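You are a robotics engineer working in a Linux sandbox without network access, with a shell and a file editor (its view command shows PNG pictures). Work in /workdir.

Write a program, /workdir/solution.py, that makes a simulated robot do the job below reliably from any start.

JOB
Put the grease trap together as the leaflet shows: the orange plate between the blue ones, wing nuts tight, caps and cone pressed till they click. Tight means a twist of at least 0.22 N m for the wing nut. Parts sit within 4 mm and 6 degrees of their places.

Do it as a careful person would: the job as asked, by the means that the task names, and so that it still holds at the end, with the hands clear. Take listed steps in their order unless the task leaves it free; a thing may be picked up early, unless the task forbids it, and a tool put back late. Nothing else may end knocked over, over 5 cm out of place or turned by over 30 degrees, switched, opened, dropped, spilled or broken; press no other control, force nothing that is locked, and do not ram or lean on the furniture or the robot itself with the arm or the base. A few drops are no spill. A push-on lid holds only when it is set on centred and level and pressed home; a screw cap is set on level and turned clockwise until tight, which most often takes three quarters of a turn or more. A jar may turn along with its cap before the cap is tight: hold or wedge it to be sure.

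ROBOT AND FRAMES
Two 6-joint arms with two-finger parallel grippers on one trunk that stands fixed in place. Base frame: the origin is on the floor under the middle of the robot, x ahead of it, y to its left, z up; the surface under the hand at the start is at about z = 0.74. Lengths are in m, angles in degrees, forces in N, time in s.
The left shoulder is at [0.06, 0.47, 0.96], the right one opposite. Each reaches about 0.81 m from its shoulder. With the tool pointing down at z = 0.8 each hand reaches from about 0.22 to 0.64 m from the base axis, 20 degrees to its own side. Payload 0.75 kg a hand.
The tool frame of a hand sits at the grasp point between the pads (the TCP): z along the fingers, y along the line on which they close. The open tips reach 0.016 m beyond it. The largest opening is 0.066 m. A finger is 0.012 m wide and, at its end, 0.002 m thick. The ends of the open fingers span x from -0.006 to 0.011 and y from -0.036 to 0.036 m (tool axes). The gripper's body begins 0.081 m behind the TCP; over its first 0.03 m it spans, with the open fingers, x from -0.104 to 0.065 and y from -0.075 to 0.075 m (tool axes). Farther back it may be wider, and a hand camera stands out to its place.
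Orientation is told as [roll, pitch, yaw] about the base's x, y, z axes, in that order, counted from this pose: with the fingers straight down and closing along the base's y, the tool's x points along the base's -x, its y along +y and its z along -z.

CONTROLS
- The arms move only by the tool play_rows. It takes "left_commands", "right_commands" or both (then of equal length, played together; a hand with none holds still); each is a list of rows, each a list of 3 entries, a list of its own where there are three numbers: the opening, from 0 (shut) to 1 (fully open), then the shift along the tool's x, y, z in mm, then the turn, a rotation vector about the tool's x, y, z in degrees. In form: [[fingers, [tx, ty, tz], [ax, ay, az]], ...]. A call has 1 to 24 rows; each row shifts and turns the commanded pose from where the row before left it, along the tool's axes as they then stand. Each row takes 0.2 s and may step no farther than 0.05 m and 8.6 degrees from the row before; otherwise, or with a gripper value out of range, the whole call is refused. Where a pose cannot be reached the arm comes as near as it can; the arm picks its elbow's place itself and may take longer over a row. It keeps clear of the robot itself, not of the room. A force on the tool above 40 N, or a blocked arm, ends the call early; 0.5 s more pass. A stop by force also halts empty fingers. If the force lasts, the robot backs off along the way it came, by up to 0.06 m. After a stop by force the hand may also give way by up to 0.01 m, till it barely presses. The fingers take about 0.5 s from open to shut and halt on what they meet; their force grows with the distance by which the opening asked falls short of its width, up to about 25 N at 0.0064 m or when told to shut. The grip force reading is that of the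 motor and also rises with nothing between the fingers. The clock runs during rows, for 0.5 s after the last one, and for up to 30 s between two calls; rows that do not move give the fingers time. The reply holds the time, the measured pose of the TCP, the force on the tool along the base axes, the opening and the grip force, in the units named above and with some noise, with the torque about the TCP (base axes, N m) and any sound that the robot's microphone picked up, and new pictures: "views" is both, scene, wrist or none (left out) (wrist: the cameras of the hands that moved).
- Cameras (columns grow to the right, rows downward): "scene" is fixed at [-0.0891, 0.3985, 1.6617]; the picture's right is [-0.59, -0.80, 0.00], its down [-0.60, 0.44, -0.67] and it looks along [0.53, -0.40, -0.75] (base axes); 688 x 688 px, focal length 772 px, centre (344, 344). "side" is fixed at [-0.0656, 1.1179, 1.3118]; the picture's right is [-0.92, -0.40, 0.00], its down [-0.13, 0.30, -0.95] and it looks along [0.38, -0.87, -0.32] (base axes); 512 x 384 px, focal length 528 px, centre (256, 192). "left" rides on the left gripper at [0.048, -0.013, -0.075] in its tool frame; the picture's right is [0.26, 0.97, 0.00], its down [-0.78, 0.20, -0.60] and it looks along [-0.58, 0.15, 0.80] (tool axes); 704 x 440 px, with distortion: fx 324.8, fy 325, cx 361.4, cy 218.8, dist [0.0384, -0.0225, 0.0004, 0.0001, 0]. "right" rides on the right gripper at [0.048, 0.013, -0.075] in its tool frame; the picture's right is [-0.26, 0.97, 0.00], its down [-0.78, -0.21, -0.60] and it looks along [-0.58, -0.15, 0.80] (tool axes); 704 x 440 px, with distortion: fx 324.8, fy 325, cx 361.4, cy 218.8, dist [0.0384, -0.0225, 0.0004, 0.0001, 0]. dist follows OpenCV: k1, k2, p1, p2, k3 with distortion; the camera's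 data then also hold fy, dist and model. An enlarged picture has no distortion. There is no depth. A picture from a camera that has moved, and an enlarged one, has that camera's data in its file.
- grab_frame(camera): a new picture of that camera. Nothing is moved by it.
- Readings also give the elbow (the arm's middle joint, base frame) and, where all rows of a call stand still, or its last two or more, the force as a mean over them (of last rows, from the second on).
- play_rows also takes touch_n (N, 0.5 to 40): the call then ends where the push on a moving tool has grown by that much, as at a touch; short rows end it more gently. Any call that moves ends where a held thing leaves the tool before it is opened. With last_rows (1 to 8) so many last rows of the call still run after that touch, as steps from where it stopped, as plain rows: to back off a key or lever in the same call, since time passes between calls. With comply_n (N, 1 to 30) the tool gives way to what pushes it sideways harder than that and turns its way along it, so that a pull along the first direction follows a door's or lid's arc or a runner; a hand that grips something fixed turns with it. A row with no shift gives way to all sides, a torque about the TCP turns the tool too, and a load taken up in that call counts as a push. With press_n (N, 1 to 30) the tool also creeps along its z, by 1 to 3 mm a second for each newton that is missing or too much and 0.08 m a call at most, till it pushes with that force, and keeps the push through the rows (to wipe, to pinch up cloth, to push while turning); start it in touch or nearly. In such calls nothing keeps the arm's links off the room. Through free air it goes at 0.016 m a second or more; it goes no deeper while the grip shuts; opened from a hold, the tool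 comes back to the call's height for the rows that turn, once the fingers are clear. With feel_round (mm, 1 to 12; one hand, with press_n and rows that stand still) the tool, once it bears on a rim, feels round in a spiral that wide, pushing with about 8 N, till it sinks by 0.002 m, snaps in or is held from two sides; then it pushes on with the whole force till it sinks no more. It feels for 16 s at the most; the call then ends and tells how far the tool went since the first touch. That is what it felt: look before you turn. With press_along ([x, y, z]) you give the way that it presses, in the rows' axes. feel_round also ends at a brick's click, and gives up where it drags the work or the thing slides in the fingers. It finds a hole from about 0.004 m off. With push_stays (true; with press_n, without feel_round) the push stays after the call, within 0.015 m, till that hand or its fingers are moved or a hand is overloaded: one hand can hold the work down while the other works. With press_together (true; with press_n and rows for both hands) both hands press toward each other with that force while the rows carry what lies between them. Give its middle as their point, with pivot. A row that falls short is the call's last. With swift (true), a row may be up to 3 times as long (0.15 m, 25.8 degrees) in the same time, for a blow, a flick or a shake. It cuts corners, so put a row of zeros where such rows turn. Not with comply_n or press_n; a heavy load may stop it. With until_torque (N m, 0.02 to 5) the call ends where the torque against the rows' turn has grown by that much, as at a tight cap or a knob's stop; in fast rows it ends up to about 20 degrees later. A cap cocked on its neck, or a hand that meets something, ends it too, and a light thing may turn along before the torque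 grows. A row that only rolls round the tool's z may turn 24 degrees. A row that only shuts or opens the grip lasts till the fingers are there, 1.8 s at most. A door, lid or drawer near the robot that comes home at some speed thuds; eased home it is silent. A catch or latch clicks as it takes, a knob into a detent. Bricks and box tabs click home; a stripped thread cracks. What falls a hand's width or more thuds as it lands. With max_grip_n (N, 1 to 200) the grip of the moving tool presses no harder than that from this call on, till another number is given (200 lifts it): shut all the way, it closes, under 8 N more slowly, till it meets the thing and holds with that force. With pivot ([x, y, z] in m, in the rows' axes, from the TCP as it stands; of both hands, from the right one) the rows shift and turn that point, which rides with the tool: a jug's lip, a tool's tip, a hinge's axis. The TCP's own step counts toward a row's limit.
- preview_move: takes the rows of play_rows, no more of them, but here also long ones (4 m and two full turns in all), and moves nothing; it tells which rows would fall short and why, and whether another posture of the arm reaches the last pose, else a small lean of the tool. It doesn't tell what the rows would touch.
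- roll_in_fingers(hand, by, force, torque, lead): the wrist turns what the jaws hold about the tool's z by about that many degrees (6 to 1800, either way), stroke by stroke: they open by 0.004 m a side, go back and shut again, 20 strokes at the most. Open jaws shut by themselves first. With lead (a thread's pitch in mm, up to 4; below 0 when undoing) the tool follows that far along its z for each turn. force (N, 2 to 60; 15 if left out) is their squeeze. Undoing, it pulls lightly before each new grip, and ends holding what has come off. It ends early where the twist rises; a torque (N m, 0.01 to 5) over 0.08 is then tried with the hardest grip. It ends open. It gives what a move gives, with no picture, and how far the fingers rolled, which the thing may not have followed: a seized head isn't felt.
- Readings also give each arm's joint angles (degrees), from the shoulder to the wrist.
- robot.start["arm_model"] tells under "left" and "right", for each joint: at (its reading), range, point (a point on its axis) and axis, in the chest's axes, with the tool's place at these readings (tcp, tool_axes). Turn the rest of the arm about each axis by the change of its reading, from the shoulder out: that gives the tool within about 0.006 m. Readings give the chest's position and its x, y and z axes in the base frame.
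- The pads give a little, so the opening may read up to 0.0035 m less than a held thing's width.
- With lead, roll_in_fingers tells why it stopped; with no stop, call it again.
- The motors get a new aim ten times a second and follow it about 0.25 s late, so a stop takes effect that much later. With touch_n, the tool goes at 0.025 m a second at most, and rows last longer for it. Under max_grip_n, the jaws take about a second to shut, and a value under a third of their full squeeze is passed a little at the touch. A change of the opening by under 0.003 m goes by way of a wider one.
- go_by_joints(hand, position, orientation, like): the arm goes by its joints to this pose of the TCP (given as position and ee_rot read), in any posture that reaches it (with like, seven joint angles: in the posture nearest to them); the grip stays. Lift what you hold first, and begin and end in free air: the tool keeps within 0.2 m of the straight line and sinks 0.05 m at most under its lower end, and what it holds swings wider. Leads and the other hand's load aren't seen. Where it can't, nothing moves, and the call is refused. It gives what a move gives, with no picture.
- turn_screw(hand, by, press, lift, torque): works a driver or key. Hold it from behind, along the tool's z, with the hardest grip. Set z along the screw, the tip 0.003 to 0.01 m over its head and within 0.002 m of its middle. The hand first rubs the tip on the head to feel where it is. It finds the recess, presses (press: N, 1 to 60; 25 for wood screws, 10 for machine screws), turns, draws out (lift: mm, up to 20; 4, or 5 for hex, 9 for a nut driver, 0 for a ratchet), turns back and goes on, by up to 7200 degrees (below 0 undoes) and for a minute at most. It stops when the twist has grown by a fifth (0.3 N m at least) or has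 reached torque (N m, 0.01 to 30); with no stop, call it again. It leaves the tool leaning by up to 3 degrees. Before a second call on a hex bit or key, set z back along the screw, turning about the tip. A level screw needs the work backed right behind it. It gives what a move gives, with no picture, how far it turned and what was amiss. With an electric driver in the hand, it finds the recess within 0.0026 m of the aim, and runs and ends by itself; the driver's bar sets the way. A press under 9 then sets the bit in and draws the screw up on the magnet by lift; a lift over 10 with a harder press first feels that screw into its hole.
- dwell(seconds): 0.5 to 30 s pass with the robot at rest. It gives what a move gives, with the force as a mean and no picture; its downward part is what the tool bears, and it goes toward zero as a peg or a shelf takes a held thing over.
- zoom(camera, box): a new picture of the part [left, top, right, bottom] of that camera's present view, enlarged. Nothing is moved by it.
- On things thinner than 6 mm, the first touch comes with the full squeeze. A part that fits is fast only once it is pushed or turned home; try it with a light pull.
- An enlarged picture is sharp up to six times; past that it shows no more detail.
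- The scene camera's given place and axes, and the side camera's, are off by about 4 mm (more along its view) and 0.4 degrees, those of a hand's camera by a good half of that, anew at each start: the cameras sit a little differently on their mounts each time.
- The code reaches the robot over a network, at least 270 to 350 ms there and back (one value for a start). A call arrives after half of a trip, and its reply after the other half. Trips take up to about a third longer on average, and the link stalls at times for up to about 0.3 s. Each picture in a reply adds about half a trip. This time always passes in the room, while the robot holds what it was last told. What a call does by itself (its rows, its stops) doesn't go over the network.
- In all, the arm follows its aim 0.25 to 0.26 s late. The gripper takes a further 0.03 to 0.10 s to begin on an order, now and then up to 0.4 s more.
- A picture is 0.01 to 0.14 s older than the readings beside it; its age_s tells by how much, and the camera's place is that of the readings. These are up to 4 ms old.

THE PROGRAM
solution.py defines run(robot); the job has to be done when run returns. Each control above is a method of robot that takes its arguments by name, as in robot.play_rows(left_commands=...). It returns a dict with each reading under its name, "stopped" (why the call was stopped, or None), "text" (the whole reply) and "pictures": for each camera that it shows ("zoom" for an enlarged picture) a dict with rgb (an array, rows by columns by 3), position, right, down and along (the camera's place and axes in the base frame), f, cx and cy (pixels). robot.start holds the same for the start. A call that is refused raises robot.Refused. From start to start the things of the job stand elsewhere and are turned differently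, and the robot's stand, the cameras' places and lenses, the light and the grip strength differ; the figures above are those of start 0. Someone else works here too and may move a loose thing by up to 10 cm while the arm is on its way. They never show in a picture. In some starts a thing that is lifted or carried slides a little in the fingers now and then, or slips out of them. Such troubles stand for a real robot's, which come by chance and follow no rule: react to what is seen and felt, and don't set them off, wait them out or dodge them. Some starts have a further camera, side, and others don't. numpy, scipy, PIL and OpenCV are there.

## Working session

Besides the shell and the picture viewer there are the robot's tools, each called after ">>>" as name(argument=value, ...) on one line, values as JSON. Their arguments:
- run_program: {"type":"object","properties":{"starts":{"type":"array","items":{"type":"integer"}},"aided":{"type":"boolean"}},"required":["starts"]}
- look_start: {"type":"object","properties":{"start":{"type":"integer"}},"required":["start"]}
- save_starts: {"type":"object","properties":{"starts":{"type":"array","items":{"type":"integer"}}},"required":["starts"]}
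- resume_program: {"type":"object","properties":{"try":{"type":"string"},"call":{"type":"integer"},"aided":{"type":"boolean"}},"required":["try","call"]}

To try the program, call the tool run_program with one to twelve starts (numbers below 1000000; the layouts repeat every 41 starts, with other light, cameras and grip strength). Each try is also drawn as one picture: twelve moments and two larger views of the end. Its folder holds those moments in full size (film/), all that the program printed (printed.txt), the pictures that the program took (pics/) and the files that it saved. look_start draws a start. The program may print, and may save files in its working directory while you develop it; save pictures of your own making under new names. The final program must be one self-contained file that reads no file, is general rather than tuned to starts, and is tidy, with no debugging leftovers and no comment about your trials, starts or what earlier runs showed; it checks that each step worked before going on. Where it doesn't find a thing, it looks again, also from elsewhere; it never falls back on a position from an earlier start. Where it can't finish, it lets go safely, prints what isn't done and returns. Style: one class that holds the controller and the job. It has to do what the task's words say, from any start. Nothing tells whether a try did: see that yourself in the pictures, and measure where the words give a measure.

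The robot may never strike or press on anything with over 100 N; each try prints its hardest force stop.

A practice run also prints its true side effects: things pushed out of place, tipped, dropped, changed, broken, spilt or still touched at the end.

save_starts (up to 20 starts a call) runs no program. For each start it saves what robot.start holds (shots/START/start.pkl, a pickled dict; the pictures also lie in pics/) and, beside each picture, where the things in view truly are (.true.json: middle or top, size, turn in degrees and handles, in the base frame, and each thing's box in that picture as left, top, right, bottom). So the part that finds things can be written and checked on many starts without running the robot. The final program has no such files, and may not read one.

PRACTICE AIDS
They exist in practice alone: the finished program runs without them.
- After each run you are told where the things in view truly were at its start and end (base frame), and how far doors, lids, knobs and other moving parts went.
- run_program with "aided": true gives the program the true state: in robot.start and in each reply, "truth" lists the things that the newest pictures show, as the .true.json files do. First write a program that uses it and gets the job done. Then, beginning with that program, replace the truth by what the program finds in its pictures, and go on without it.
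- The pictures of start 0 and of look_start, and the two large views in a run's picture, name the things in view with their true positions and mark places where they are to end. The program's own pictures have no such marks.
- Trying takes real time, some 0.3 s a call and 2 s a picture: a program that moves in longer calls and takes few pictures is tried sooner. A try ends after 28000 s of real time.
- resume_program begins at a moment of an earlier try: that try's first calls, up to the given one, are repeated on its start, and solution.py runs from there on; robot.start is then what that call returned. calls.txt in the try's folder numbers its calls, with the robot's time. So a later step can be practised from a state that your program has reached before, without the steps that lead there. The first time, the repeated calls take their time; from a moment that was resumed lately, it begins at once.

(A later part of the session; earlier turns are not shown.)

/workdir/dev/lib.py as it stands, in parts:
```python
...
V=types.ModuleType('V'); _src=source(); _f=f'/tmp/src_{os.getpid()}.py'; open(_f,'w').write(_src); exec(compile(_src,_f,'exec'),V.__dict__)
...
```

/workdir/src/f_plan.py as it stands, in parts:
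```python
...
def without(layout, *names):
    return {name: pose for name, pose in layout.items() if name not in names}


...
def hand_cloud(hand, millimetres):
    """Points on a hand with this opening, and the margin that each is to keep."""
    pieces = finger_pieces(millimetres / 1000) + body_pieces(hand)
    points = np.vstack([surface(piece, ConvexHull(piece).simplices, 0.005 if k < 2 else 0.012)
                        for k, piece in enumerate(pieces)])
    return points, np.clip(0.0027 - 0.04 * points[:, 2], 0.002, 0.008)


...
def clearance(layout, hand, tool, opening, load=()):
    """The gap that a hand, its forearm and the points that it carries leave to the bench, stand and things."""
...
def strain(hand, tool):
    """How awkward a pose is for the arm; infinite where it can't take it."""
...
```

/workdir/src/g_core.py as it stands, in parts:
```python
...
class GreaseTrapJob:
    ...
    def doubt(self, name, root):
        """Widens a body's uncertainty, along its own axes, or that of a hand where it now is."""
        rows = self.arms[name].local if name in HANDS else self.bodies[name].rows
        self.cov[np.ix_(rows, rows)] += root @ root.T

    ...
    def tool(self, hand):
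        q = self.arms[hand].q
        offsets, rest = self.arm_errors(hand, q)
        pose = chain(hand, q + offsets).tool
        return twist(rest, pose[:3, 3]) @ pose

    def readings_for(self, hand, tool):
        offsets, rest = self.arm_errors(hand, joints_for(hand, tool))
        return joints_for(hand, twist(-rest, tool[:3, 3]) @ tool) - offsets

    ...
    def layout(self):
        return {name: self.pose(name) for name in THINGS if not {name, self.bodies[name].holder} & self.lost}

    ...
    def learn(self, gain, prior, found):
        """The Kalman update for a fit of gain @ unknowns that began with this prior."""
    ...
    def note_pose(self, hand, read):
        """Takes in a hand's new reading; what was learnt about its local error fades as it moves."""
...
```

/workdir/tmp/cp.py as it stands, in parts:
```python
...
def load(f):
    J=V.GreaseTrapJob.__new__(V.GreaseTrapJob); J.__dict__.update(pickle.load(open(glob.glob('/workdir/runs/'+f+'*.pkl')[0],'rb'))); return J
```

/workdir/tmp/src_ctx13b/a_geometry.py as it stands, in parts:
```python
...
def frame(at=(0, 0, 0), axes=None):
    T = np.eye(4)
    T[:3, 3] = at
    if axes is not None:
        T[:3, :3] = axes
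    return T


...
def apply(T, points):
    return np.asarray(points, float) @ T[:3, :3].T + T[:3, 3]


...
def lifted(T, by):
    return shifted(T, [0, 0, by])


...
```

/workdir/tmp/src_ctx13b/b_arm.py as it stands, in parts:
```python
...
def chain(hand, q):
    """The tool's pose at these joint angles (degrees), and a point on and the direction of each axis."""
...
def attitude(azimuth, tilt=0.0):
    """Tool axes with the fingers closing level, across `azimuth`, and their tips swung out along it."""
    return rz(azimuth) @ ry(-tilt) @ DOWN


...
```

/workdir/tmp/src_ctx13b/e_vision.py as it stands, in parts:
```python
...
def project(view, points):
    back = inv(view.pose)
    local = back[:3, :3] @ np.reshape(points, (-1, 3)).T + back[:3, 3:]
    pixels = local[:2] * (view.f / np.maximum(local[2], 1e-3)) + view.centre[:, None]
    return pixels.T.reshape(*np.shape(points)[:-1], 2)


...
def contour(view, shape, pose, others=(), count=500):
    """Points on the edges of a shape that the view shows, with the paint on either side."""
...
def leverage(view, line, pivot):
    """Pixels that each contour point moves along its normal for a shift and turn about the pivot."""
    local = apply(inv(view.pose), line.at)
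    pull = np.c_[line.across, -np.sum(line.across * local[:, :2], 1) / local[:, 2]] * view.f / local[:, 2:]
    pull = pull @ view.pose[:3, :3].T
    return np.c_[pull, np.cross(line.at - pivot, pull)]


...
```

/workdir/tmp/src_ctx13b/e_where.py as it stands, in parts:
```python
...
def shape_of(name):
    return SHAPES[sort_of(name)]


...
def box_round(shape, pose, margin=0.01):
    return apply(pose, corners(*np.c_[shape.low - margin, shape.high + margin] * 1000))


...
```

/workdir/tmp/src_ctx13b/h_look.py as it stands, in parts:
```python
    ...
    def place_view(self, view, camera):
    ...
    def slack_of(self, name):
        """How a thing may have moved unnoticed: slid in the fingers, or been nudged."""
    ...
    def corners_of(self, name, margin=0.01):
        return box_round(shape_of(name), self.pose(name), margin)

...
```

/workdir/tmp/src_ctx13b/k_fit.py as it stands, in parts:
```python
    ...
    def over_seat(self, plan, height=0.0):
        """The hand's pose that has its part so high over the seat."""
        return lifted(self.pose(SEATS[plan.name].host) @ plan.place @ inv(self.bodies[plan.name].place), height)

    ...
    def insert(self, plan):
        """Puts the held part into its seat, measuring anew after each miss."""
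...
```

View /workdir/tmp/m.png

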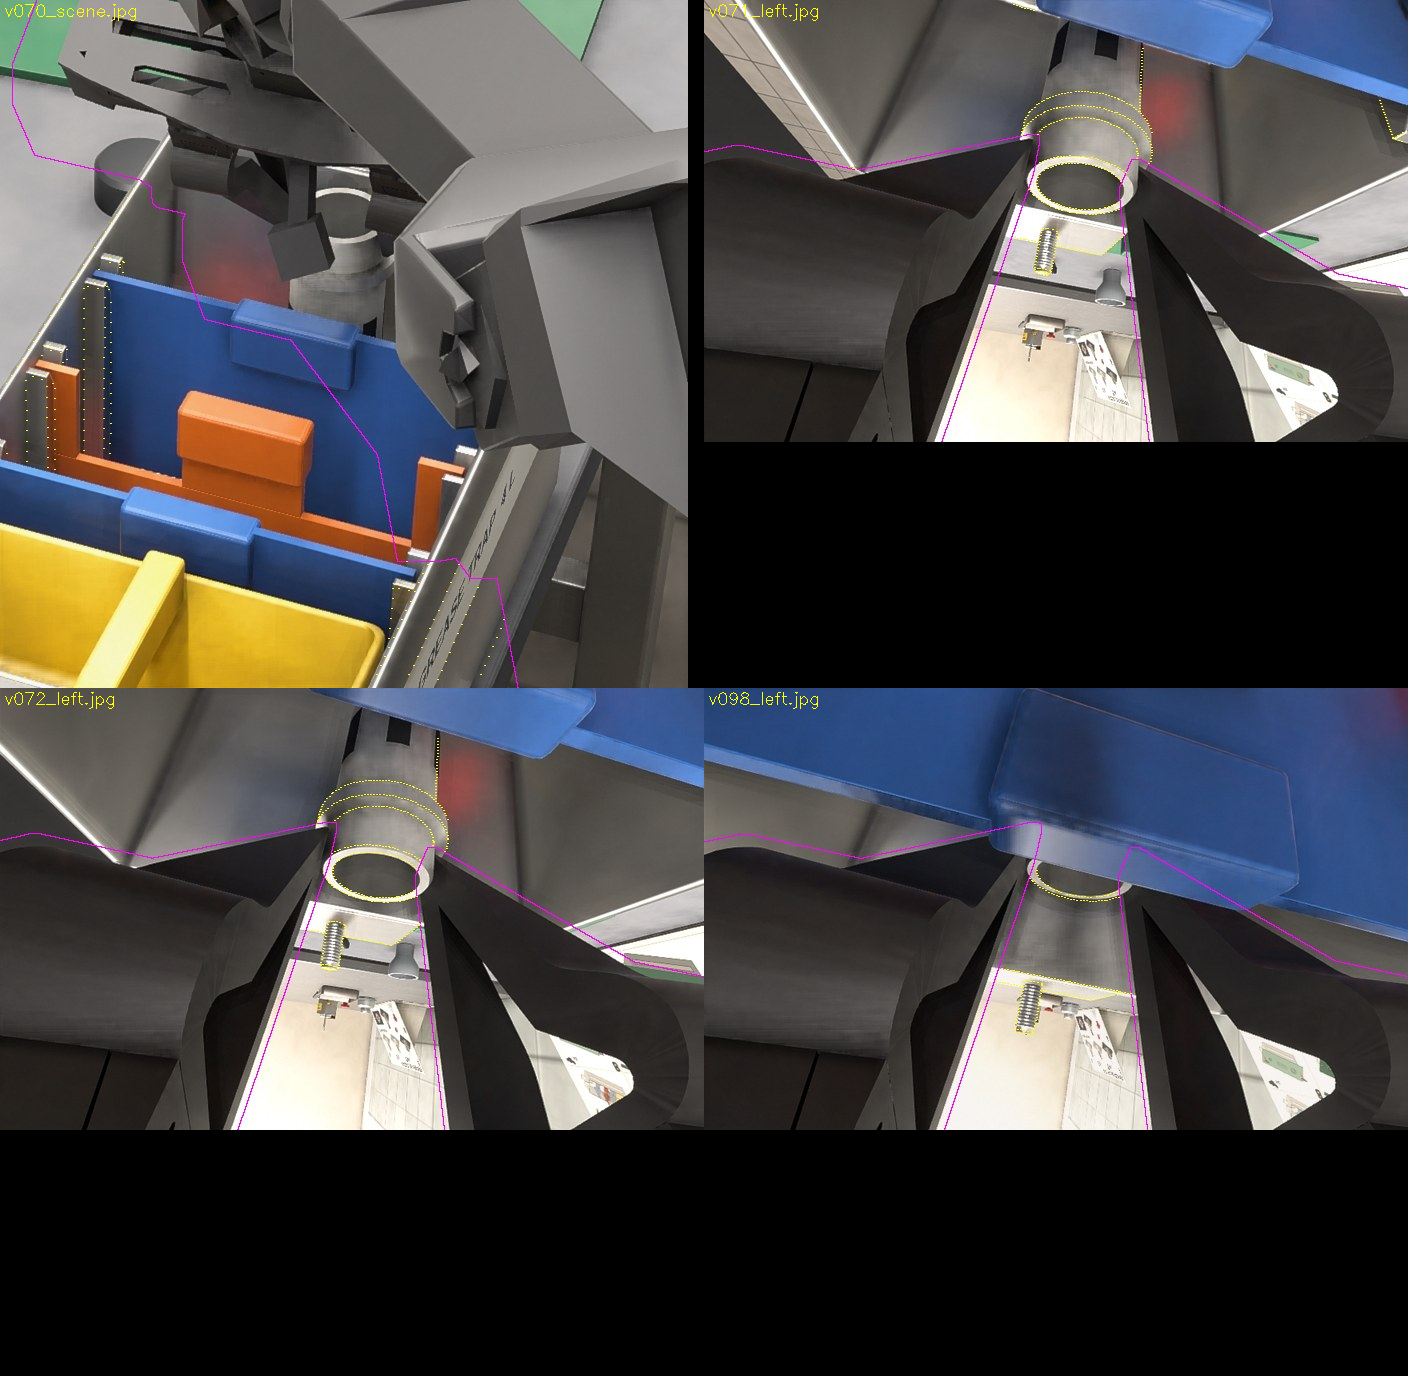

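```bash
cd /workdir; sed -n '/def drive/,$p' src/g_core.py; sed -n '/^def route/,$p' src/f_plan.py | head -90; grep -n "^def " src/f_plan.py; cat tmp/cp.py; ls runs/045_start91/cp*
```

```text
    def drive(self, paths, rest=1, free=True, push=None):
        """Runs hands through lists of true poses, a row for each, leading the joints by their lag.

        In free air it learns that lag anew. `push` is a force (N) for the hands to exert on the way.
        """
        aims, first, sense = {}, {}, {}
        for hand, poses in paths.items():
            arm = self.arms[hand]
            qs = np.array([arm.q] + [self.readings_for(hand, pose) for pose in poses])
            speeds = np.r_[qs[2:] - qs[:-2], np.zeros((1, 6))] / 2
            aims[hand], first[hand], sense[hand] = [], arm.q, np.zeros(6)
            for before, q, speed in zip(qs, qs[1:], speeds):
                sense[hand] = np.clip(sense[hand] + (q - before) / 0.1, -1, 1)
                lead = arm.bias + sense[hand] * self.friction(hand, q) + speed * SLUGGISH
                if push is not None:
                    lead = lead + np.degrees(jacobian(chain(hand, q))[:3].T @ push / STIFFNESS)
                aims[hand].append(drawn_in(hand, chain(hand, q + lead).tool))
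        stopped = self.play(aims, rest)
        if stopped and "left the tool" in stopped:
            raise Setback("the part has slipped out of the fingers")
        if stopped:
            for hand in paths:
                self.arms[hand].calibrated = False
            raise Bump(f"the move was {stopped}")
        for hand in paths if free else ():
            arm = self.arms[hand]
            friction, lag = self.friction(hand, arm.q), wrap(joints_for(hand, arm.aim) - arm.q)
            moving = (np.abs(sense[hand]) > 0.99) & (np.abs(arm.q - first[hand]) > 0.12)
            bias = np.where(moving, lag - sense[hand] * friction, np.clip(arm.bias, lag - friction, lag + friction))
            arm.bias = np.clip(arm.bias + 0.8 * (bias - arm.bias), -MOST_BIAS, MOST_BIAS)

    def glide(self, hand, goal, step=0.015, **options):
        """Moves a hand along a straight line, easing in and out."""
        start = self.tool(hand)
        gap = difference(goal, start)
        count = int(max(np.linalg.norm(gap[:3]), np.linalg.norm(gap[3:]) * 0.2) * 1.5 / step) + 1
        self.drive({hand: [blend(start, goal, share) for share in eased(count)]}, **options)

    def settle(self, hand, goal, tolerance=0.0008, point=PAD):
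        """Brings a hand to a pose, and corrects it till a point that rides on it is within the tolerance."""
        for _ in range(5):
            miss = apply(goal, point) - apply(self.tool(hand), point)
            if np.linalg.norm(miss * [1, 1, 0.5]) < tolerance:
                break
            self.glide(hand, goal)

    def travel(self, hand, goal):
        """Takes a hand and its load to a pose by a way that is clear, and high up while something is lost."""
        arm, held = self.arms[hand], self.held_by(hand)
        self.anchor(hand)
        load = [apply(self.bodies[held].place, shape_of(held).cloud)] if held else []
        legs = plan_route(without(self.layout(), held), hand, self.tool(hand), goal,
                          max(arm.opening, arm.grip * WIDEST), load, OVER_ALL if self.lost else BENCH, self.bench)
        if legs is None:
            raise Setback(f"there is no clear way for the {hand} hand")
        poses = []
        for leg in legs:
            marks = eased(int(0.8 * len(leg)) + 1) * (len(leg) - 1.001)
            poses += [blend(leg[int(mark)], leg[int(mark) + 1], mark % 1) for mark in marks]
        arm.parked = False
        self.drive({hand: poses or [goal]}, rest=2)
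        if held:
            self.doubt(held, self.slack_of(held) / 12)
17:def grip_at(tips, azimuth, tilt, back=0):
23:def grips(width, tips, azimuths, back=0, cost=0.0, alike=True, deep=0, span=0):
33:def pinches(width, height, azimuths, tilts, depth=8, span=0):
43:def squared_up(place, grip):
49:def kind(families, spare, rise, entry, gate, home=3, turns=(0,), press=(), clicks=False):
59:def cap_kind(width, entry, gate):
86:def seat(host, x, z, end, turns=(0,), tilt=55):
104:def kind_of(name):
108:def hand_at(end, tank):
112:def seats_of(name, layout):
116:def built_up_to(name, layout):
126:def without(layout, *names):
137:def hand_cloud(hand, millimetres):
145:def gap_to(layout, points, margins, gap=FAR):
160:def clearance(layout, hand, tool, opening, load=()):
173:def strain(hand, tool):
186:def crowding(gap):
190:def wide_for(width):
194:def best_grip(layout, hand, poses, grips, opening, rise, limit):
213:def plan_transfer(layout, name, hand, goals, seated=False, enough=0.5):
239:def hands_for(name, tank):
245:def plan_fitting(layout, name, enough=0.5):
257:def can_fit(layout, name):
263:def can_take(layout, name, hand):
267:def stretch(hand, A, B):
281:def ascent(hand, pose, gap_at):
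294:def inset(area, spots):
299:def plan_route(layout, hand, start, goal, opening, load, lowest, bench):
325:def out_of_view(hand, view):
349:def plan_hold(layout, hand, way):
365:def tank_way(start, station, lag):
373:def plan_haul(layout, bench):
395:def free_spots(layout, name, bench, keep_off, wish, rest=UPRIGHT):
419:def handy_for(hand, *poses):
429:def between_hands(spots):
433:def plan_staging(layout, name, bench, later, keep_off, anywhere=False):
import sys; sys.path.insert(0,'/workdir/dev'); sys.path.insert(0,'/workdir/tmp')
from lib import *
import lays
def load(f):
    J=V.GreaseTrapJob.__new__(V.GreaseTrapJob); J.__dict__.update(pickle.load(open(glob.glob('/workdir/runs/'+f+'*.pkl')[0],'rb'))); return J
runs/045_start91/cp_151_t332.7_haul.json
runs/045_start91/cp_151_t332.7_haul.pkl
runs/045_start91/cp_184_t397.2_hauled.json
runs/045_start91/cp_184_t397.2_hauled.pkl
runs/045_start91/cp_223_t462.6_basket.json
runs/045_start91/cp_223_t462.6_basket.pkl
runs/045_start91/cp_266_t525.7_baffle_in.json
runs/045_start91/cp_266_t525.7_baffle_in.pkl
runs/045_start91/cp_313_t594.9_baffle_out.json
runs/045_start91/cp_313_t594.9_baffle_out.pkl
runs/045_start91/cp_33_t76.2_surveyed.json
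runs/045_start91/cp_33_t76.2_surveyed.pkl
runs/045_start91/cp_357_t662.1_weir.json
runs/045_start91/cp_357_t662.1_weir.pkl
runs/045_start91/cp_422_t805.9_setback.json
runs/045_start91/cp_422_t805.9_setback.pkl
runs/045_start91/cp_469_t917.9_pipe.json
runs/045_start91/cp_469_t917.9_pipe.pkl
runs/045_start91/cp_502_t982.1_cap.json
runs/045_start91/cp_502_t982.1_cap.pkl
runs/045_start91/cp_542_t1050.8_lid.json
runs/045_start91/cp_542_t1050.8_lid.pkl
runs/045_start91/cp_570_t1119.3_tighten_nut_in.json
runs/045_start91/cp_570_t1119.3_tighten_nut_in.pkl
runs/045_start91/cp_629_t1287.8_nut_in.json
runs/045_start91/cp_629_t1287.8_nut_in.pkl
runs/045_start91/cp_657_t1357.7_tighten_nut_out.json
runs/045_start91/cp_657_t1357.7_tighten_nut_out.pkl
runs/045_start91/cp_717_t1518.5_nut_out.json
runs/045_start91/cp_717_t1518.5_nut_out.pkl
runs/045_start91/cp_753_t1584.5_cone.json
runs/045_start91/cp_753_t1584.5_cone.pkl
runs/045_start91/cp_783_t1633.0_vent.json
runs/045_start91/cp_783_t1633.0_vent.pkl
```

```bash
cd /workdir; sed -n 1,140p src/g_core.py; sed -n '/^def contour/,/^def /p;/^def fit/,$p' src/e_vision.py
```

```text
# ---------------------------------------------------------------- the controller

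PATIENCE = 30


class Setback(Exception):
    """A step did not come off."""
    weight = 2


class Bump(Setback):
    """A hand has run into something."""
    weight = 6


class GreaseTrapJob:
    """The controller and the job.

    One Kalman filter holds the errors of the arms' readings and of the poses of the cameras and things.
    `tool` is where a hand truly is, `read` what its motors tell and `aim` what they were told.
    """

    def __init__(self, robot):
        self.robot = robot
        self.state, self.cov = np.zeros(0), np.zeros((0, 0))
        self.bodies, self.lenses, self.arms = {}, {}, {}
        for name, picture in robot.start["pictures"].items():
            self.lenses[name] = view_of(picture)
        for name in self.lenses.keys() - set(HANDS):
            self.add(name + " camera", self.lenses[name].pose, spread([0.004, 0.004, 0.007], 0.4))
        for hand in HANDS:
            read = self.read_pose(robot.start, hand)
            mount = inv(read) @ self.lenses[hand].pose
            self.arms[hand] = Record(read=read, aim=read, bias=np.zeros(6), grip=1.0, adrift=True, mount=mount,
                                     rows=self.enrol(ARM_ERROR), local=self.enrol(LOCAL_ERROR),
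                                     mount_known=False, calibrated=False, parked=False)
            self.add(hand + " camera", mount, spread([0.0025, 0.0025, 0.003], 0.25), hand)
        self.take_readings(robot.start)
        for name in THINGS:
            self.add(name, UPRIGHT, FIND_ERROR)
        self.lost, self.fallen, self.refuted = set(THINGS), {}, []
        self.threaded, self.clicked, self.seated = set(), set(), set()
        self.bench, self.way, self.hauled, self.plan = None, None, False, None

    # ------------------------------------------------------------ the filter

    def enrol(self, root):
        """Adds unknowns to the filter and returns their rows."""
        n = len(self.state)
        self.state, self.cov = np.r_[self.state, np.zeros(len(root))], block_diag(self.cov, root @ root.T)
        return np.arange(n, len(self.state))

    def add(self, name, place, root, holder=None):
        """Enters a body afresh, at a place on its holder or in the room."""
        rows = self.bodies[name].rows if name in self.bodies else self.enrol(root)
        self.cov[rows], self.cov[:, rows] = 0, 0
        self.bodies[name] = Record(place=place, holder=holder, rows=rows)
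        self.doubt(name, root)

    def doubt(self, name, root):
        """Widens a body's uncertainty, along its own axes, or that of a hand where it now is."""
        rows = self.arms[name].local if name in HANDS else self.bodies[name].rows
        self.cov[np.ix_(rows, rows)] += root @ root.T

    def arm_errors(self, hand, q):
        """Errors of the joint readings (degrees), and a further shift and turn of the tool."""
        arm = self.arms[hand]
        x = self.state[arm.rows]
        flex = np.r_[0, x[6:10], 0] * weight_torques(chain(hand, q))
        return np.degrees(x[:6] + flex), self.state[arm.local] + np.r_[x[10:], 0, 0, 0]

    def tool(self, hand):
        q = self.arms[hand].q
        offsets, rest = self.arm_errors(hand, q)
        pose = chain(hand, q + offsets).tool
        return twist(rest, pose[:3, 3]) @ pose

    def readings_for(self, hand, tool):
        offsets, rest = self.arm_errors(hand, joints_for(hand, tool))
        return joints_for(hand, twist(-rest, tool[:3, 3]) @ tool) - offsets

    def pose(self, name):
        if name in HANDS:
            return self.tool(name)
        body = self.bodies[name]
        return self.pose(body.holder) @ body.place if body.holder else body.place

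    def layout(self):
        return {name: self.pose(name) for name in THINGS if not {name, self.bodies[name].holder} & self.lost}

    def held_by(self, hand):
        return next((name for name in SEATS if self.bodies[name].holder == hand), None)

    def gain(self, name, pivot):
        """How the filter's unknowns shift and turn a hand or body about the pivot."""
        gain = np.zeros((6, len(self.state)))
        if name in HANDS:
            arm = self.arms[name]
            joints = chain(name, arm.q)
            J = jacobian(joints)
            gain[:, arm.rows] = np.c_[J, (J * weight_torques(joints))[:, 1:5], np.eye(6, 3)]
            gain[:, arm.local] = np.eye(6)
            return carried(frame(joints.tool[:3, 3]), pivot) @ gain
        if name is None:
            return gain
        gain[:, self.bodies[name].rows] = carried(self.pose(name), pivot)
        return gain + self.gain(self.bodies[name].holder, pivot)

    def learn(self, gain, prior, found):
        """The Kalman update for a fit of gain @ unknowns that began with this prior."""
        shared = self.cov @ gain.T
        self.state += shared @ np.linalg.solve(prior, found.step)
        self.cov -= shared @ np.linalg.solve(np.eye(6) + found.information @ prior, found.information) @ shared.T
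        self.cov = (self.cov + self.cov.T) / 2
        for body in self.bodies.values():
            body.place = body.place @ twist(self.state[body.rows], np.zeros(3))
            self.state[body.rows] = 0

    def hand_over(self, name, holder):
        """Lets a body ride on another holder from now on, or on none."""
        body, pose = self.bodies[name], self.pose(name)
        gain = self.gain(body.holder, pose[:3, 3]) - self.gain(holder, pose[:3, 3])
        change = np.eye(len(self.state))
        change[body.rows] += carried(pose, pose[:3, 3]).T @ gain
        self.cov = change @ self.cov @ change.T
        body.holder, body.place = holder, inv(self.pose(holder)) @ pose if holder else pose

    # ------------------------------------------------------------ talking to the robot

    @staticmethod
    def read_pose(reply, hand):
        return frame(reply[hand + "_position"],
                     Rotation.from_euler("xyz", reply[hand + "_ee_rot"], degrees=True).as_matrix() @ DOWN)

    def note_pose(self, hand, read):
        """Takes in a hand's new reading; what was learnt about its local error fades as it moves."""
        arm = self.arms[hand]
        step = difference(read, arm.read)
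        keep = math.exp(-max(np.linalg.norm(step[:3]) / 0.15 + np.linalg.norm(step[3:]) / 1.2 - 0.005, 0))
        self.state[arm.local] *= keep
def contour(view, shape, pose, others=(), count=500):
    """Points on the edges of a shape that the view shows, with the paint on either side."""
    points = apply(pose, shape.points)
    eye = view.pose[:3, 3]
    normals = shape.normals @ pose[:3, :3].T
    facing = np.sum(normals * (eye - points[shape.faces[:, 0]]), 1) > 0
    one, two = facing[shape.beside].T
    depth = (points - eye) @ view.pose[:3, 2]
    edges = np.flatnonzero(((one != two) | (one & shape.sharp)) & (depth[shape.ends].min(1) > 0.01))
    a, b = (project(view, points[shape.ends[edges, k]]) for k in (0, 1))
    length = np.linalg.norm(b - a, axis=1) + 1e-9
    shown = length * ((np.maximum(a, b) > 0) & (np.minimum(a, b) < view.size)).all(1)
    total = np.cumsum(shown)
    marks = np.arange(1.0, total[-1] if len(total) else 0, max(3.0, np.minimum(shown, 700).sum() / (2 * count)))
    k = np.searchsorted(total, marks)
    share = (total[k] - marks) / length[k]
    ends = shape.ends[edges[k]]
    share = share / depth[ends[:, 1]] / (share / depth[ends[:, 1]] + (1 - share) / depth[ends[:, 0]])
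    at = points[ends[:, 0]] + share[:, None] * (points[ends[:, 1]] - points[ends[:, 0]])
    pixel, across = project(view, at), (b - a)[k, ::-1] * [1, -1] / length[k, None]
    within = np.flatnonzero(((pixel > 4) & (pixel < view.size - 5)).all(1))
    within = within[view.blind[tuple(pixel[within].astype(int).T[::-1])] == 0]
    at, pixel, across, ends, share = (v[within] for v in (at, pixel, across, ends, share))
    hit = cast(view, [(shape, pose), *others], np.vstack([pixel - 0.6 * across, pixel + 0.6 * across]))
    n, own = len(at), (at - eye) @ view.pose[:3, 2]
    depth, paint, body = hit.depth.reshape(2, n), hit.paint.reshape(2, n), hit.body.reshape(2, n)
    slack = 0.0005 + 4 * own / view.f
    seen = (depth > own - slack).all(0) & (body == 0).any(0)
    flush = ((np.sum(hit.normal[:n] * hit.normal[n:], 1) > 0.9) & (paint[0] == paint[1])
             & (depth < own + 3 * slack).all(0))
    keep = seen & ~flush
    return Record(at=at[keep], pixel=pixel[keep], across=across[keep], paint=paint[:, keep],
                  ends=ends[keep], share=share[keep], noise=np.hypot(0.6, SHAPE_ERROR * view.f / own[keep]))


def colours(rgb):
def fit(views, shape, guess, root, others=(), pivot=None, rounds=3):
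    """The pose near `guess` at which the shape's edges lie on those of the pictures.

    `root` is the root of the guess's covariance about the pivot. The result holds the pose, the share
    of edge points that found an edge (match), their number, and what the pictures tell (information).
    """
    pivot = guess[:3, 3] if pivot is None else pivot
    root = root[:, np.abs(root).sum(0) > 0]
    z = np.zeros(root.shape[1])
    result = Record(pose=guess, match=0.0, count=0, information=np.zeros((6, 6)), step=np.zeros(6))
    for stage in range(rounds):
        pose = twist(root @ z, pivot) @ guess
        lines = [(v, contour(v, shape, pose, others)) for v in views]
        lines = [(v, line) for v, line in lines if len(line.at)]
        if sum(len(line.at) for _, line in lines) < 12:
            return result
        lever = np.vstack([leverage(v, line, pivot + root[:3] @ z) for v, line in lines])
        gain = lever @ root
        width = 1.0 if stage == 0 else 0.25
        search = stage < rounds - 1
        reach = int(np.clip(2.6 * width * np.sqrt(np.mean(np.sum(gain ** 2, 1))), 6, 110)) if search else 6
        offset, merit = (np.vstack(v) for v in zip(*[crossings(v, line, reach) for v, line in lines]))
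        step = scatter_search(gain, merit, z, width) if search else np.zeros_like(z)
        rows, noise = np.arange(len(gain)), np.concatenate([line.noise for _, line in lines])
        for blur in (2.0, 1.6, 1.3, 1.1, 1.0, 1.0):
            miss = offset - (gain @ step)[:, None]
            vote = merit * np.exp(-0.5 * (miss / (2.1 * noise[:, None] * blur)) ** 2)
            best = vote.argmax(1)
            weight = vote[rows, best] / (noise ** 2 * max(1.0, len(gain) / 100))
            normal = gain.T * weight @ gain + np.eye(len(z))
            step = step + np.linalg.solve(normal, gain.T @ (weight * miss[rows, best]) - (z + step))
        z = z + step
        result = Record(pose=twist(root @ z, pivot) @ guess, match=float(vote[rows, best].mean()), count=len(gain),
                        information=lever.T * weight @ lever, step=root @ z)
    return result
```

```bash
cd /workdir; cat > tmp/t51.py <<'E'
import sys; sys.path.insert(0,'/workdir/tmp')
from cp import *
import copy
np.set_printoptions(precision=2,suppress=True,linewidth=200)
J0=load('045_start91/cp_422_')
def put(J,hand,T):
    arm=J.arms[hand]; arm.q=J.readings_for(hand,T); J.note_pose(hand,V.chain(hand,arm.q).tool)
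def zoomed(J,camera,points):
    lens=J.lens(camera)
    if points is not None:
        px=V.project(lens,points)
        half=np.minimum(max(np.max(np.ptp(px,axis=0)/lens.size)/2,1/12),.5)*lens.size
        mid=np.clip((px.min(0)+px.max(0))/2,half,lens.size-half); k=lens.size[0]/2/half[0]
        v=V.Record(**vars(lens)); v.f=lens.f*k; v.centre=(lens.centre-(mid-half))*k; v.blind=np.zeros_like(lens.blind)
        return J.place_view(v,camera)
    return lens
def look(J,camera,*names,points=None):
    view=zoomed(J,camera,points); out=[]
    for name in names:
        shape,pose=V.shape_of(name),J.pose(name); pivot=V.apply(pose,shape.middle)
        gain=J.gain(name,pivot)-J.gain(camera+' camera',pivot)
        line=V.contour(view,shape,pose,[(V.shape_of(n),p) for n,p in V.without(J.layout(),name).items()])
        out.append(len(line.at))
        if len(line.at)<30: continue
        lever=V.leverage(view,line,pivot); w=.7/(line.noise**2*max(1,len(lever)/100))
        J.learn(gain,gain@J.cov@gain.T+V.SIGHT_ERROR**2,V.Record(step=np.zeros(6),information=lever.T*w@lever))
    return out
def err(J):
    p=J.pose('pipe')[:3,3]; g=J.gain('pipe',p)-J.gain('tank',p); s=np.sqrt(np.diag(g@J.cov@g.T)); return np.r_[s[:3]*1000,np.degrees(s[3:5])]
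def gap(J):
    a=V.apply(J.tool('left'),V.hand_cloud('left',30)[0]); b=V.apply(J.tool('right'),V.hand_cloud('right',66)[0])
    return V.cKDTree(a).query(b)[0].min()
plan=J0.plan
for cand in (None,(-.09,.26,.18,75,15),(-.09,.30,.18,75,15),(-.09,.30,.22,75,10),(-.12,.28,.2,60,15),(-.15,.27,.2,50,15),(-.15,.27,.22,50,5),(-.09,.32,.22,75,15)):
    J=copy.deepcopy(J0); J.doubt('pipe',J.slack_of('pipe')/3); J.doubt('tank',V.JOLT/2)
    put(J,'left',J.over_seat(plan,.122)); txt=[look(J,'left','tank','pipe')]
    pts=lambda:np.vstack([J.corners_of('pipe'),V.box_round(V.shape_of('pipe'),V.lifted(J.pose('tank')@plan.place,.021),.04)])
    gaps=[]
    if cand:
        txt.append(look(J,'scene','tank','pipe',points=pts()))
        T=V.frame(J.pose('tank')[:3,3]+[cand[0],-cand[1],cand[2]],V.attitude(cand[3],cand[4]))
        put(J,'right',T); J.doubt('right',2*V.LOCAL_ERROR); txt.append(look(J,'right','tank','pipe')); gaps.append(gap(J))
    e1=err(J)
    for h in (.09,.06,.031): put(J,'left',J.over_seat(plan,h)); gaps.append(gap(J))
    txt+=[look(J,'scene','tank','pipe',points=pts()),look(J,'left','tank','pipe')]
    if cand: txt.append(look(J,'right','tank','pipe'))
    print(cand,'\n  ',txt,'gap',min(gaps).round(3),'strain',round(V.strain('right',J.tool('right')),1),'clear',round(V.clearance(J.layout(),'right',J.tool('right'),.066),3),'\n  ',e1,err(J))
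E
OMP_NUM_THREADS=1 python tmp/t51.py
```

```text
None 
   [[102, 308], [107, 0], [109, 303]] gap 0.348 strain 0.0 clear 0.03 
   [0.44 0.56 0.51 0.32 0.26] [0.36 0.38 0.31 0.21 0.19]
(-0.09, 0.26, 0.18, 75, 15) 
   [[102, 308], [145, 8], [282, 69], [107, 0], [109, 303], [249, 26]] gap 0.045 strain 0.2 clear 0.03 
   [0.3  0.37 0.3  0.25 0.19] [0.34 0.34 0.3  0.19 0.17]
(-0.09, 0.3, 0.18, 75, 15) 
   [[102, 308], [145, 8], [267, 87], [107, 0], [109, 303], [225, 22]] gap 0.083 strain 0.2 clear 0.03 
   [0.3  0.39 0.31 0.25 0.19] [0.34 0.35 0.3  0.19 0.17]
(-0.09, 0.3, 0.22, 75, 10) 
   [[102, 308], [145, 8], [273, 93], [107, 0], [109, 303], [225, 27]] gap 0.074 strain 0.1 clear 0.03 
   [0.3  0.38 0.31 0.23 0.19] [0.34 0.35 0.3  0.19 0.17]
(-0.12, 0.28, 0.2, 60, 15) 
   [[102, 308], [145, 8], [292, 78], [107, 0], [109, 303], [249, 21]] gap 0.081 strain 0.1 clear 0.03 
   [0.31 0.37 0.31 0.24 0.19] [0.34 0.34 0.3  0.19 0.17]
(-0.15, 0.27, 0.2, 50, 15) 
   [[102, 308], [145, 8], [257, 52], [107, 0], [109, 303], [197, 15]] gap 0.093 strain 0.1 clear 0.03 
   [0.32 0.37 0.32 0.25 0.21] [0.34 0.35 0.3  0.19 0.18]
(-0.15, 0.27, 0.22, 50, 5) 
   [[102, 308], [145, 8], [282, 54], [107, 0], [109, 303], [197, 20]] gap 0.075 strain 0.0 clear 0.03 
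   [0.33 0.38 0.33 0.24 0.21] [0.34 0.35 0.3  0.19 0.18]
(-0.09, 0.32, 0.22, 75, 15) 
   [[102, 308], [145, 8], [263, 77], [107, 0], [109, 303], [219, 28]] gap 0.103 strain 0.2 clear 0.03 
   [0.3  0.4  0.32 0.25 0.2 ] [0.34 0.35 0.3  0.19 0.18]
```

```bash
cd /workdir; sed -n '380,383p;460,462p' runs/045_start91/calls.txt | cut -c1-400; cat dev/devjob.py | head -120
```

```text
380 706.9 s play_rows
381 708.2 s play_rows
382 727.4 s play_rows
383 728.5 s go_by_joints
460 887.3 s play_rows
461 906.4 s play_rows
462 907.5 s go_by_joints
from lib import *
KNOWN=('stopped','text','clock','pictures','truth','taken','chest')
class Dev(V.GreaseTrapJob):
    def __init__(s,robot,state=None):
        s.f=open('log.txt','w',buffering=1); s.n=0; s.npic=0; s.t0=time.time(); s.truth=[]; s.im=None; s.clock=0
        if robot.start.get('clock',0)>0:
            here=np.r_[robot.start['left_position'],robot.start['right_position'],robot.start['left_joint angles'],robot.start['right_joint angles']] if 0 else np.r_[robot.start['left_position'],robot.start['right_position']]
            c=[(json.load(open(f)),f[:-5]+'.pkl') for f in sorted(glob.glob('/workdir/runs/*/cp_*.json'))][::-1]
            state=min(c,key=lambda x:round(np.abs(np.array(x[0]['at'])-here).sum()+abs(x[0]['clock']-robot.start['clock'])*.00002,4))[1]
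            s.way,s.hauled,s.plan=None,False,None; print('resuming',state)
        if state:
            s.robot=robot; s.__dict__.update(pickle.load(open(state,'rb'))); s.take_readings(robot.start) if 'left_position' in robot.start else None
        else: super().__init__(robot)
    def say(s,*a): print(f'[{s.n} t{s.clock:.0f} r{time.time()-s.t0:.0f}]',*a,file=s.f)
    def checkpoint(s,tag,**extra):
        s.flush(); s.call('dwell',seconds=.5)
        d={k:v for k,v in s.__dict__.items() if k not in('robot','f','t0','im') and k[0]!='_'}; d.update(extra)
        pickle.dump(d,open(f'cp_{s.n}_t{s.clock:.1f}_{tag.replace(" ","_")}.pkl','wb')); s.say('CHECKPOINT',tag)
        json.dump(dict(clock=s.clock,at=[float(v) for h in V.HANDS for v in s.arms[h].read[:3,3]]),open(f'cp_{s.n}_t{s.clock:.1f}_{tag.replace(" ","_")}.json','w'))
    def call(s,control,**a):
        s.n+=1
        r=super().call(control,**a); s.clock=r.get('clock',s.clock)
        if r.get('truth') and control in('zoom','grab_frame'): s.truth=r['truth']
        odd={k:v for k,v in r.items() if not k.startswith(('left_','right_','left joints','right joints')+KNOWN) and 'times' not in k}
        odd={k:v for k,v in odd.items() if 'joints allow' not in k and 'stops so far' not in k}
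        if odd or r['stopped']: s.say('  !!',control,r['stopped'],odd)
        return r
    def flush(s):
        if s.im is not None:
            cv2.imwrite(s.imname,s.im,[1,88]); s.im=None; v=s._view
            pickle.dump(dict(name=s.imname,png=cv2.imencode('.png',v.rgb)[1],blind=cv2.imencode('.png',v.blind)[1],f=v.f,centre=v.centre,pose=v.pose,layout=s._layout,fits=s._fits),open('views.pkl','ab'))
    def picture(s,camera,points=None):
        s.flush(); s.npic+=1; s.imname=f'v{s.npic:03d}_{camera}.jpg'
        v=super().picture(camera,points); s.im=v.rgb[:,:,::-1].copy()
        e=cv2.morphologyEx(v.blind,cv2.MORPH_GRADIENT,np.ones((2,2),np.uint8))>0; s.im[e]=(255,0,255)
        s.say('picture',s.imname); s._view=v; s._layout=s.layout(); s._fits={}; return v
    def measure(s,view,camera,name,*doubts):
        tr=np.trace(s.cov); f=super().measure(view,camera,name,*doubts); wide=' WIDE' if np.trace(s.cov)>tr+1e-9 else ''
        if s.im is not None: view.pose=s.pose(camera+' camera'); s._layout=s.layout(); s._fits[name]=f.match
        if f.count>=12:
            t=''
            if name not in V.HANDS:
                P=s.pose(name); sh=V.shape_of(name); c=V.apply(P,(sh.low+sh.high)/2)
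                c_=[x for x in s.truth if NAMES.get(x['name'])==name.split()[0]]
                if c_:
                    x=min(c_,key=lambda x:np.linalg.norm(x['centre']-c)); t=f"| est-true {(c-x['centre'])*1000} yaw {V.wrap(V.heading(P)-x['yaw'],180):.0f} lean {V.lean_of(P):.1f}/{x['tilt']}"
                if s.im is not None:
                    view.pose=s.pose(camera+' camera'); draw(view,sh,P,[(V.shape_of(n),p) for n,p in V.without(s.layout(),name).items()],im=s.im,col=(0,255,255) if f.good else (0,0,255))
            s.say(f'   {name:10s} {"ok " if f.good else "BAD"} m{f.match:.2f} n{f.count} s{f.surprise:.0f} step {f.step[:3]*1000} {np.degrees(f.step[3:])}'+wide,t)
        return f
    def drive(s,paths,**k):
        super().drive(paths,**k)
        for h,p in paths.items():
            d=V.difference(s.tool(h),p[-1]); a=s.arms[h]
            s.say(f' drive {h[0]} {len(p):2d} to {p[-1][:3,3].round(3)} miss {d[:3]*1000} {np.degrees(d[3:]).round(1)} F {a.load[:3]} op {a.opening*1000:.1f}',k if k else '')
    def set_opening(s,o,*hands):
        super().set_opening(o,*hands); s.say(' opening',round(o*1000,1),[round(s.arms[h].opening*1000,1) for h in hands])
    def survey_by_truth(s):
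        sys.path.insert(0,'/workdir/tmp'); import lays
        t=[x for x in s.robot.start['truth']]; best=min(range(41),key=lambda st:sum(min(np.linalg.norm(np.subtract(x['centre'],y['centre'])) for y in lays.D[st]) for x in t))
        L=lays.layout(best)
        for n,T in L.items(): s.add(n,T,V.spread([.003,.003,.0003],[.05,.05,1.5]))
        s.lost=set()
        xt,yt=L['tank'][:2,3]; s.bench=np.array([[xt-.29,yt-.70],[xt+.12,yt+.70]])
    def confirm(s,view,camera,name,figure,guess):
        s.say('  confirm',name,camera,guess[:3,3].round(3),round(V.heading(guess)))
        r=super().confirm(view,camera,name,figure,guess); s.say('  ->',r); return r
    def report(s):
        t=[x for x in s.robot.start.get('truth',[])]+list(s.truth)
        for n,P in s.layout().items():
            sh=V.shape_of(n); c=V.apply(P,sh.middle); c_=[x for x in t if NAMES.get(x['name'])==n.split()[0]]
            x=min(c_,key=lambda x:np.linalg.norm(x['centre']-c)) if c_ else None
            s.say(f'REPORT {n:10s}',P[:3,3].round(3),round(V.heading(P)),'' if x is None else f"est-true {(c-x['centre'])*1000} yaw {V.wrap(V.heading(P)-x['yaw']):.0f}")
        s.say('bench',s.bench.round(3).tolist(),'expected',(s.pose('tank')[:2,3]+np.array([[-.29,-.7],[.075,.7]])).round(3).tolist())
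    def set_down(s,p): s.say('SET DOWN',p.name,p.hand,p.goal[:3,3].round(3)); super().set_down(p)
    def press(s,h,f): super().press(h,f); s.say('PRESS',f,'height',round(s.height_of(s.plan)*1000,1),'clicked',s.clicked,s.arms[h].load)
    def tighten(s,n): s.checkpoint('tighten '+n); s.say('TIGHTEN',n); super().tighten(n)
    def play(s,aims,rest=0,**o):
        r=super().play(aims,rest,**o)
        if 'until_torque' in o or rest==3 or (len(aims)==1 and len([*aims.values()][0])>3 and np.isscalar([*aims.values()][0][0])):
            for h in aims: a=s.arms[h]; s.say(f' stroke q6 {a.q[5]:.1f} twist {s.twist_of(h):.2f} T {a.load[3:]} F {a.load[:3]} op {a.opening*1000:.1f} at {s.tool(h)[:3,3]*1000}')
        return r
    def take(s,p): s.say('TAKE',p.name,p.hand,'tilt',round(180-V.lean_of(p.goal@p.grip)),f'cost {p.cost:.1f}'); super().take(p)
    def haul(s,p): s.checkpoint('haul'); s.say('HAUL',p.way[-1][:3,3]); super().haul(p)
    def insert(s,p): s.say('INSERT',p.name); super().insert(p); s.say('RESTS',round(s.height_of(p)*1000,1))
    def find_bench(s): b=super().find_bench(); s.say('FIND bench',(b-s.pose('tank')[:2,3]).round(3).tolist()); return b
    def find_lost(s): s.say('FIND',s.lost); super().find_lost()
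    def advance(s):
        n=(len(s.seated),s.bench is None,s.hauled)
        try: super().advance()
        except V.Setback as e: s.say('SETBACK',e); s.checkpoint('setback'); raise
        if (len(s.seated),s.bench is None,s.hauled)!=n: s.checkpoint([m for m in V.SEATS if m in s.seated][-1] if s.seated else 'hauled' if s.hauled else 'surveyed')
    def recover(s):
        s.say('RECOVER')
        try: super().recover()
        except V.Setback as e: s.say('SETBACK in recover',e); raise
```

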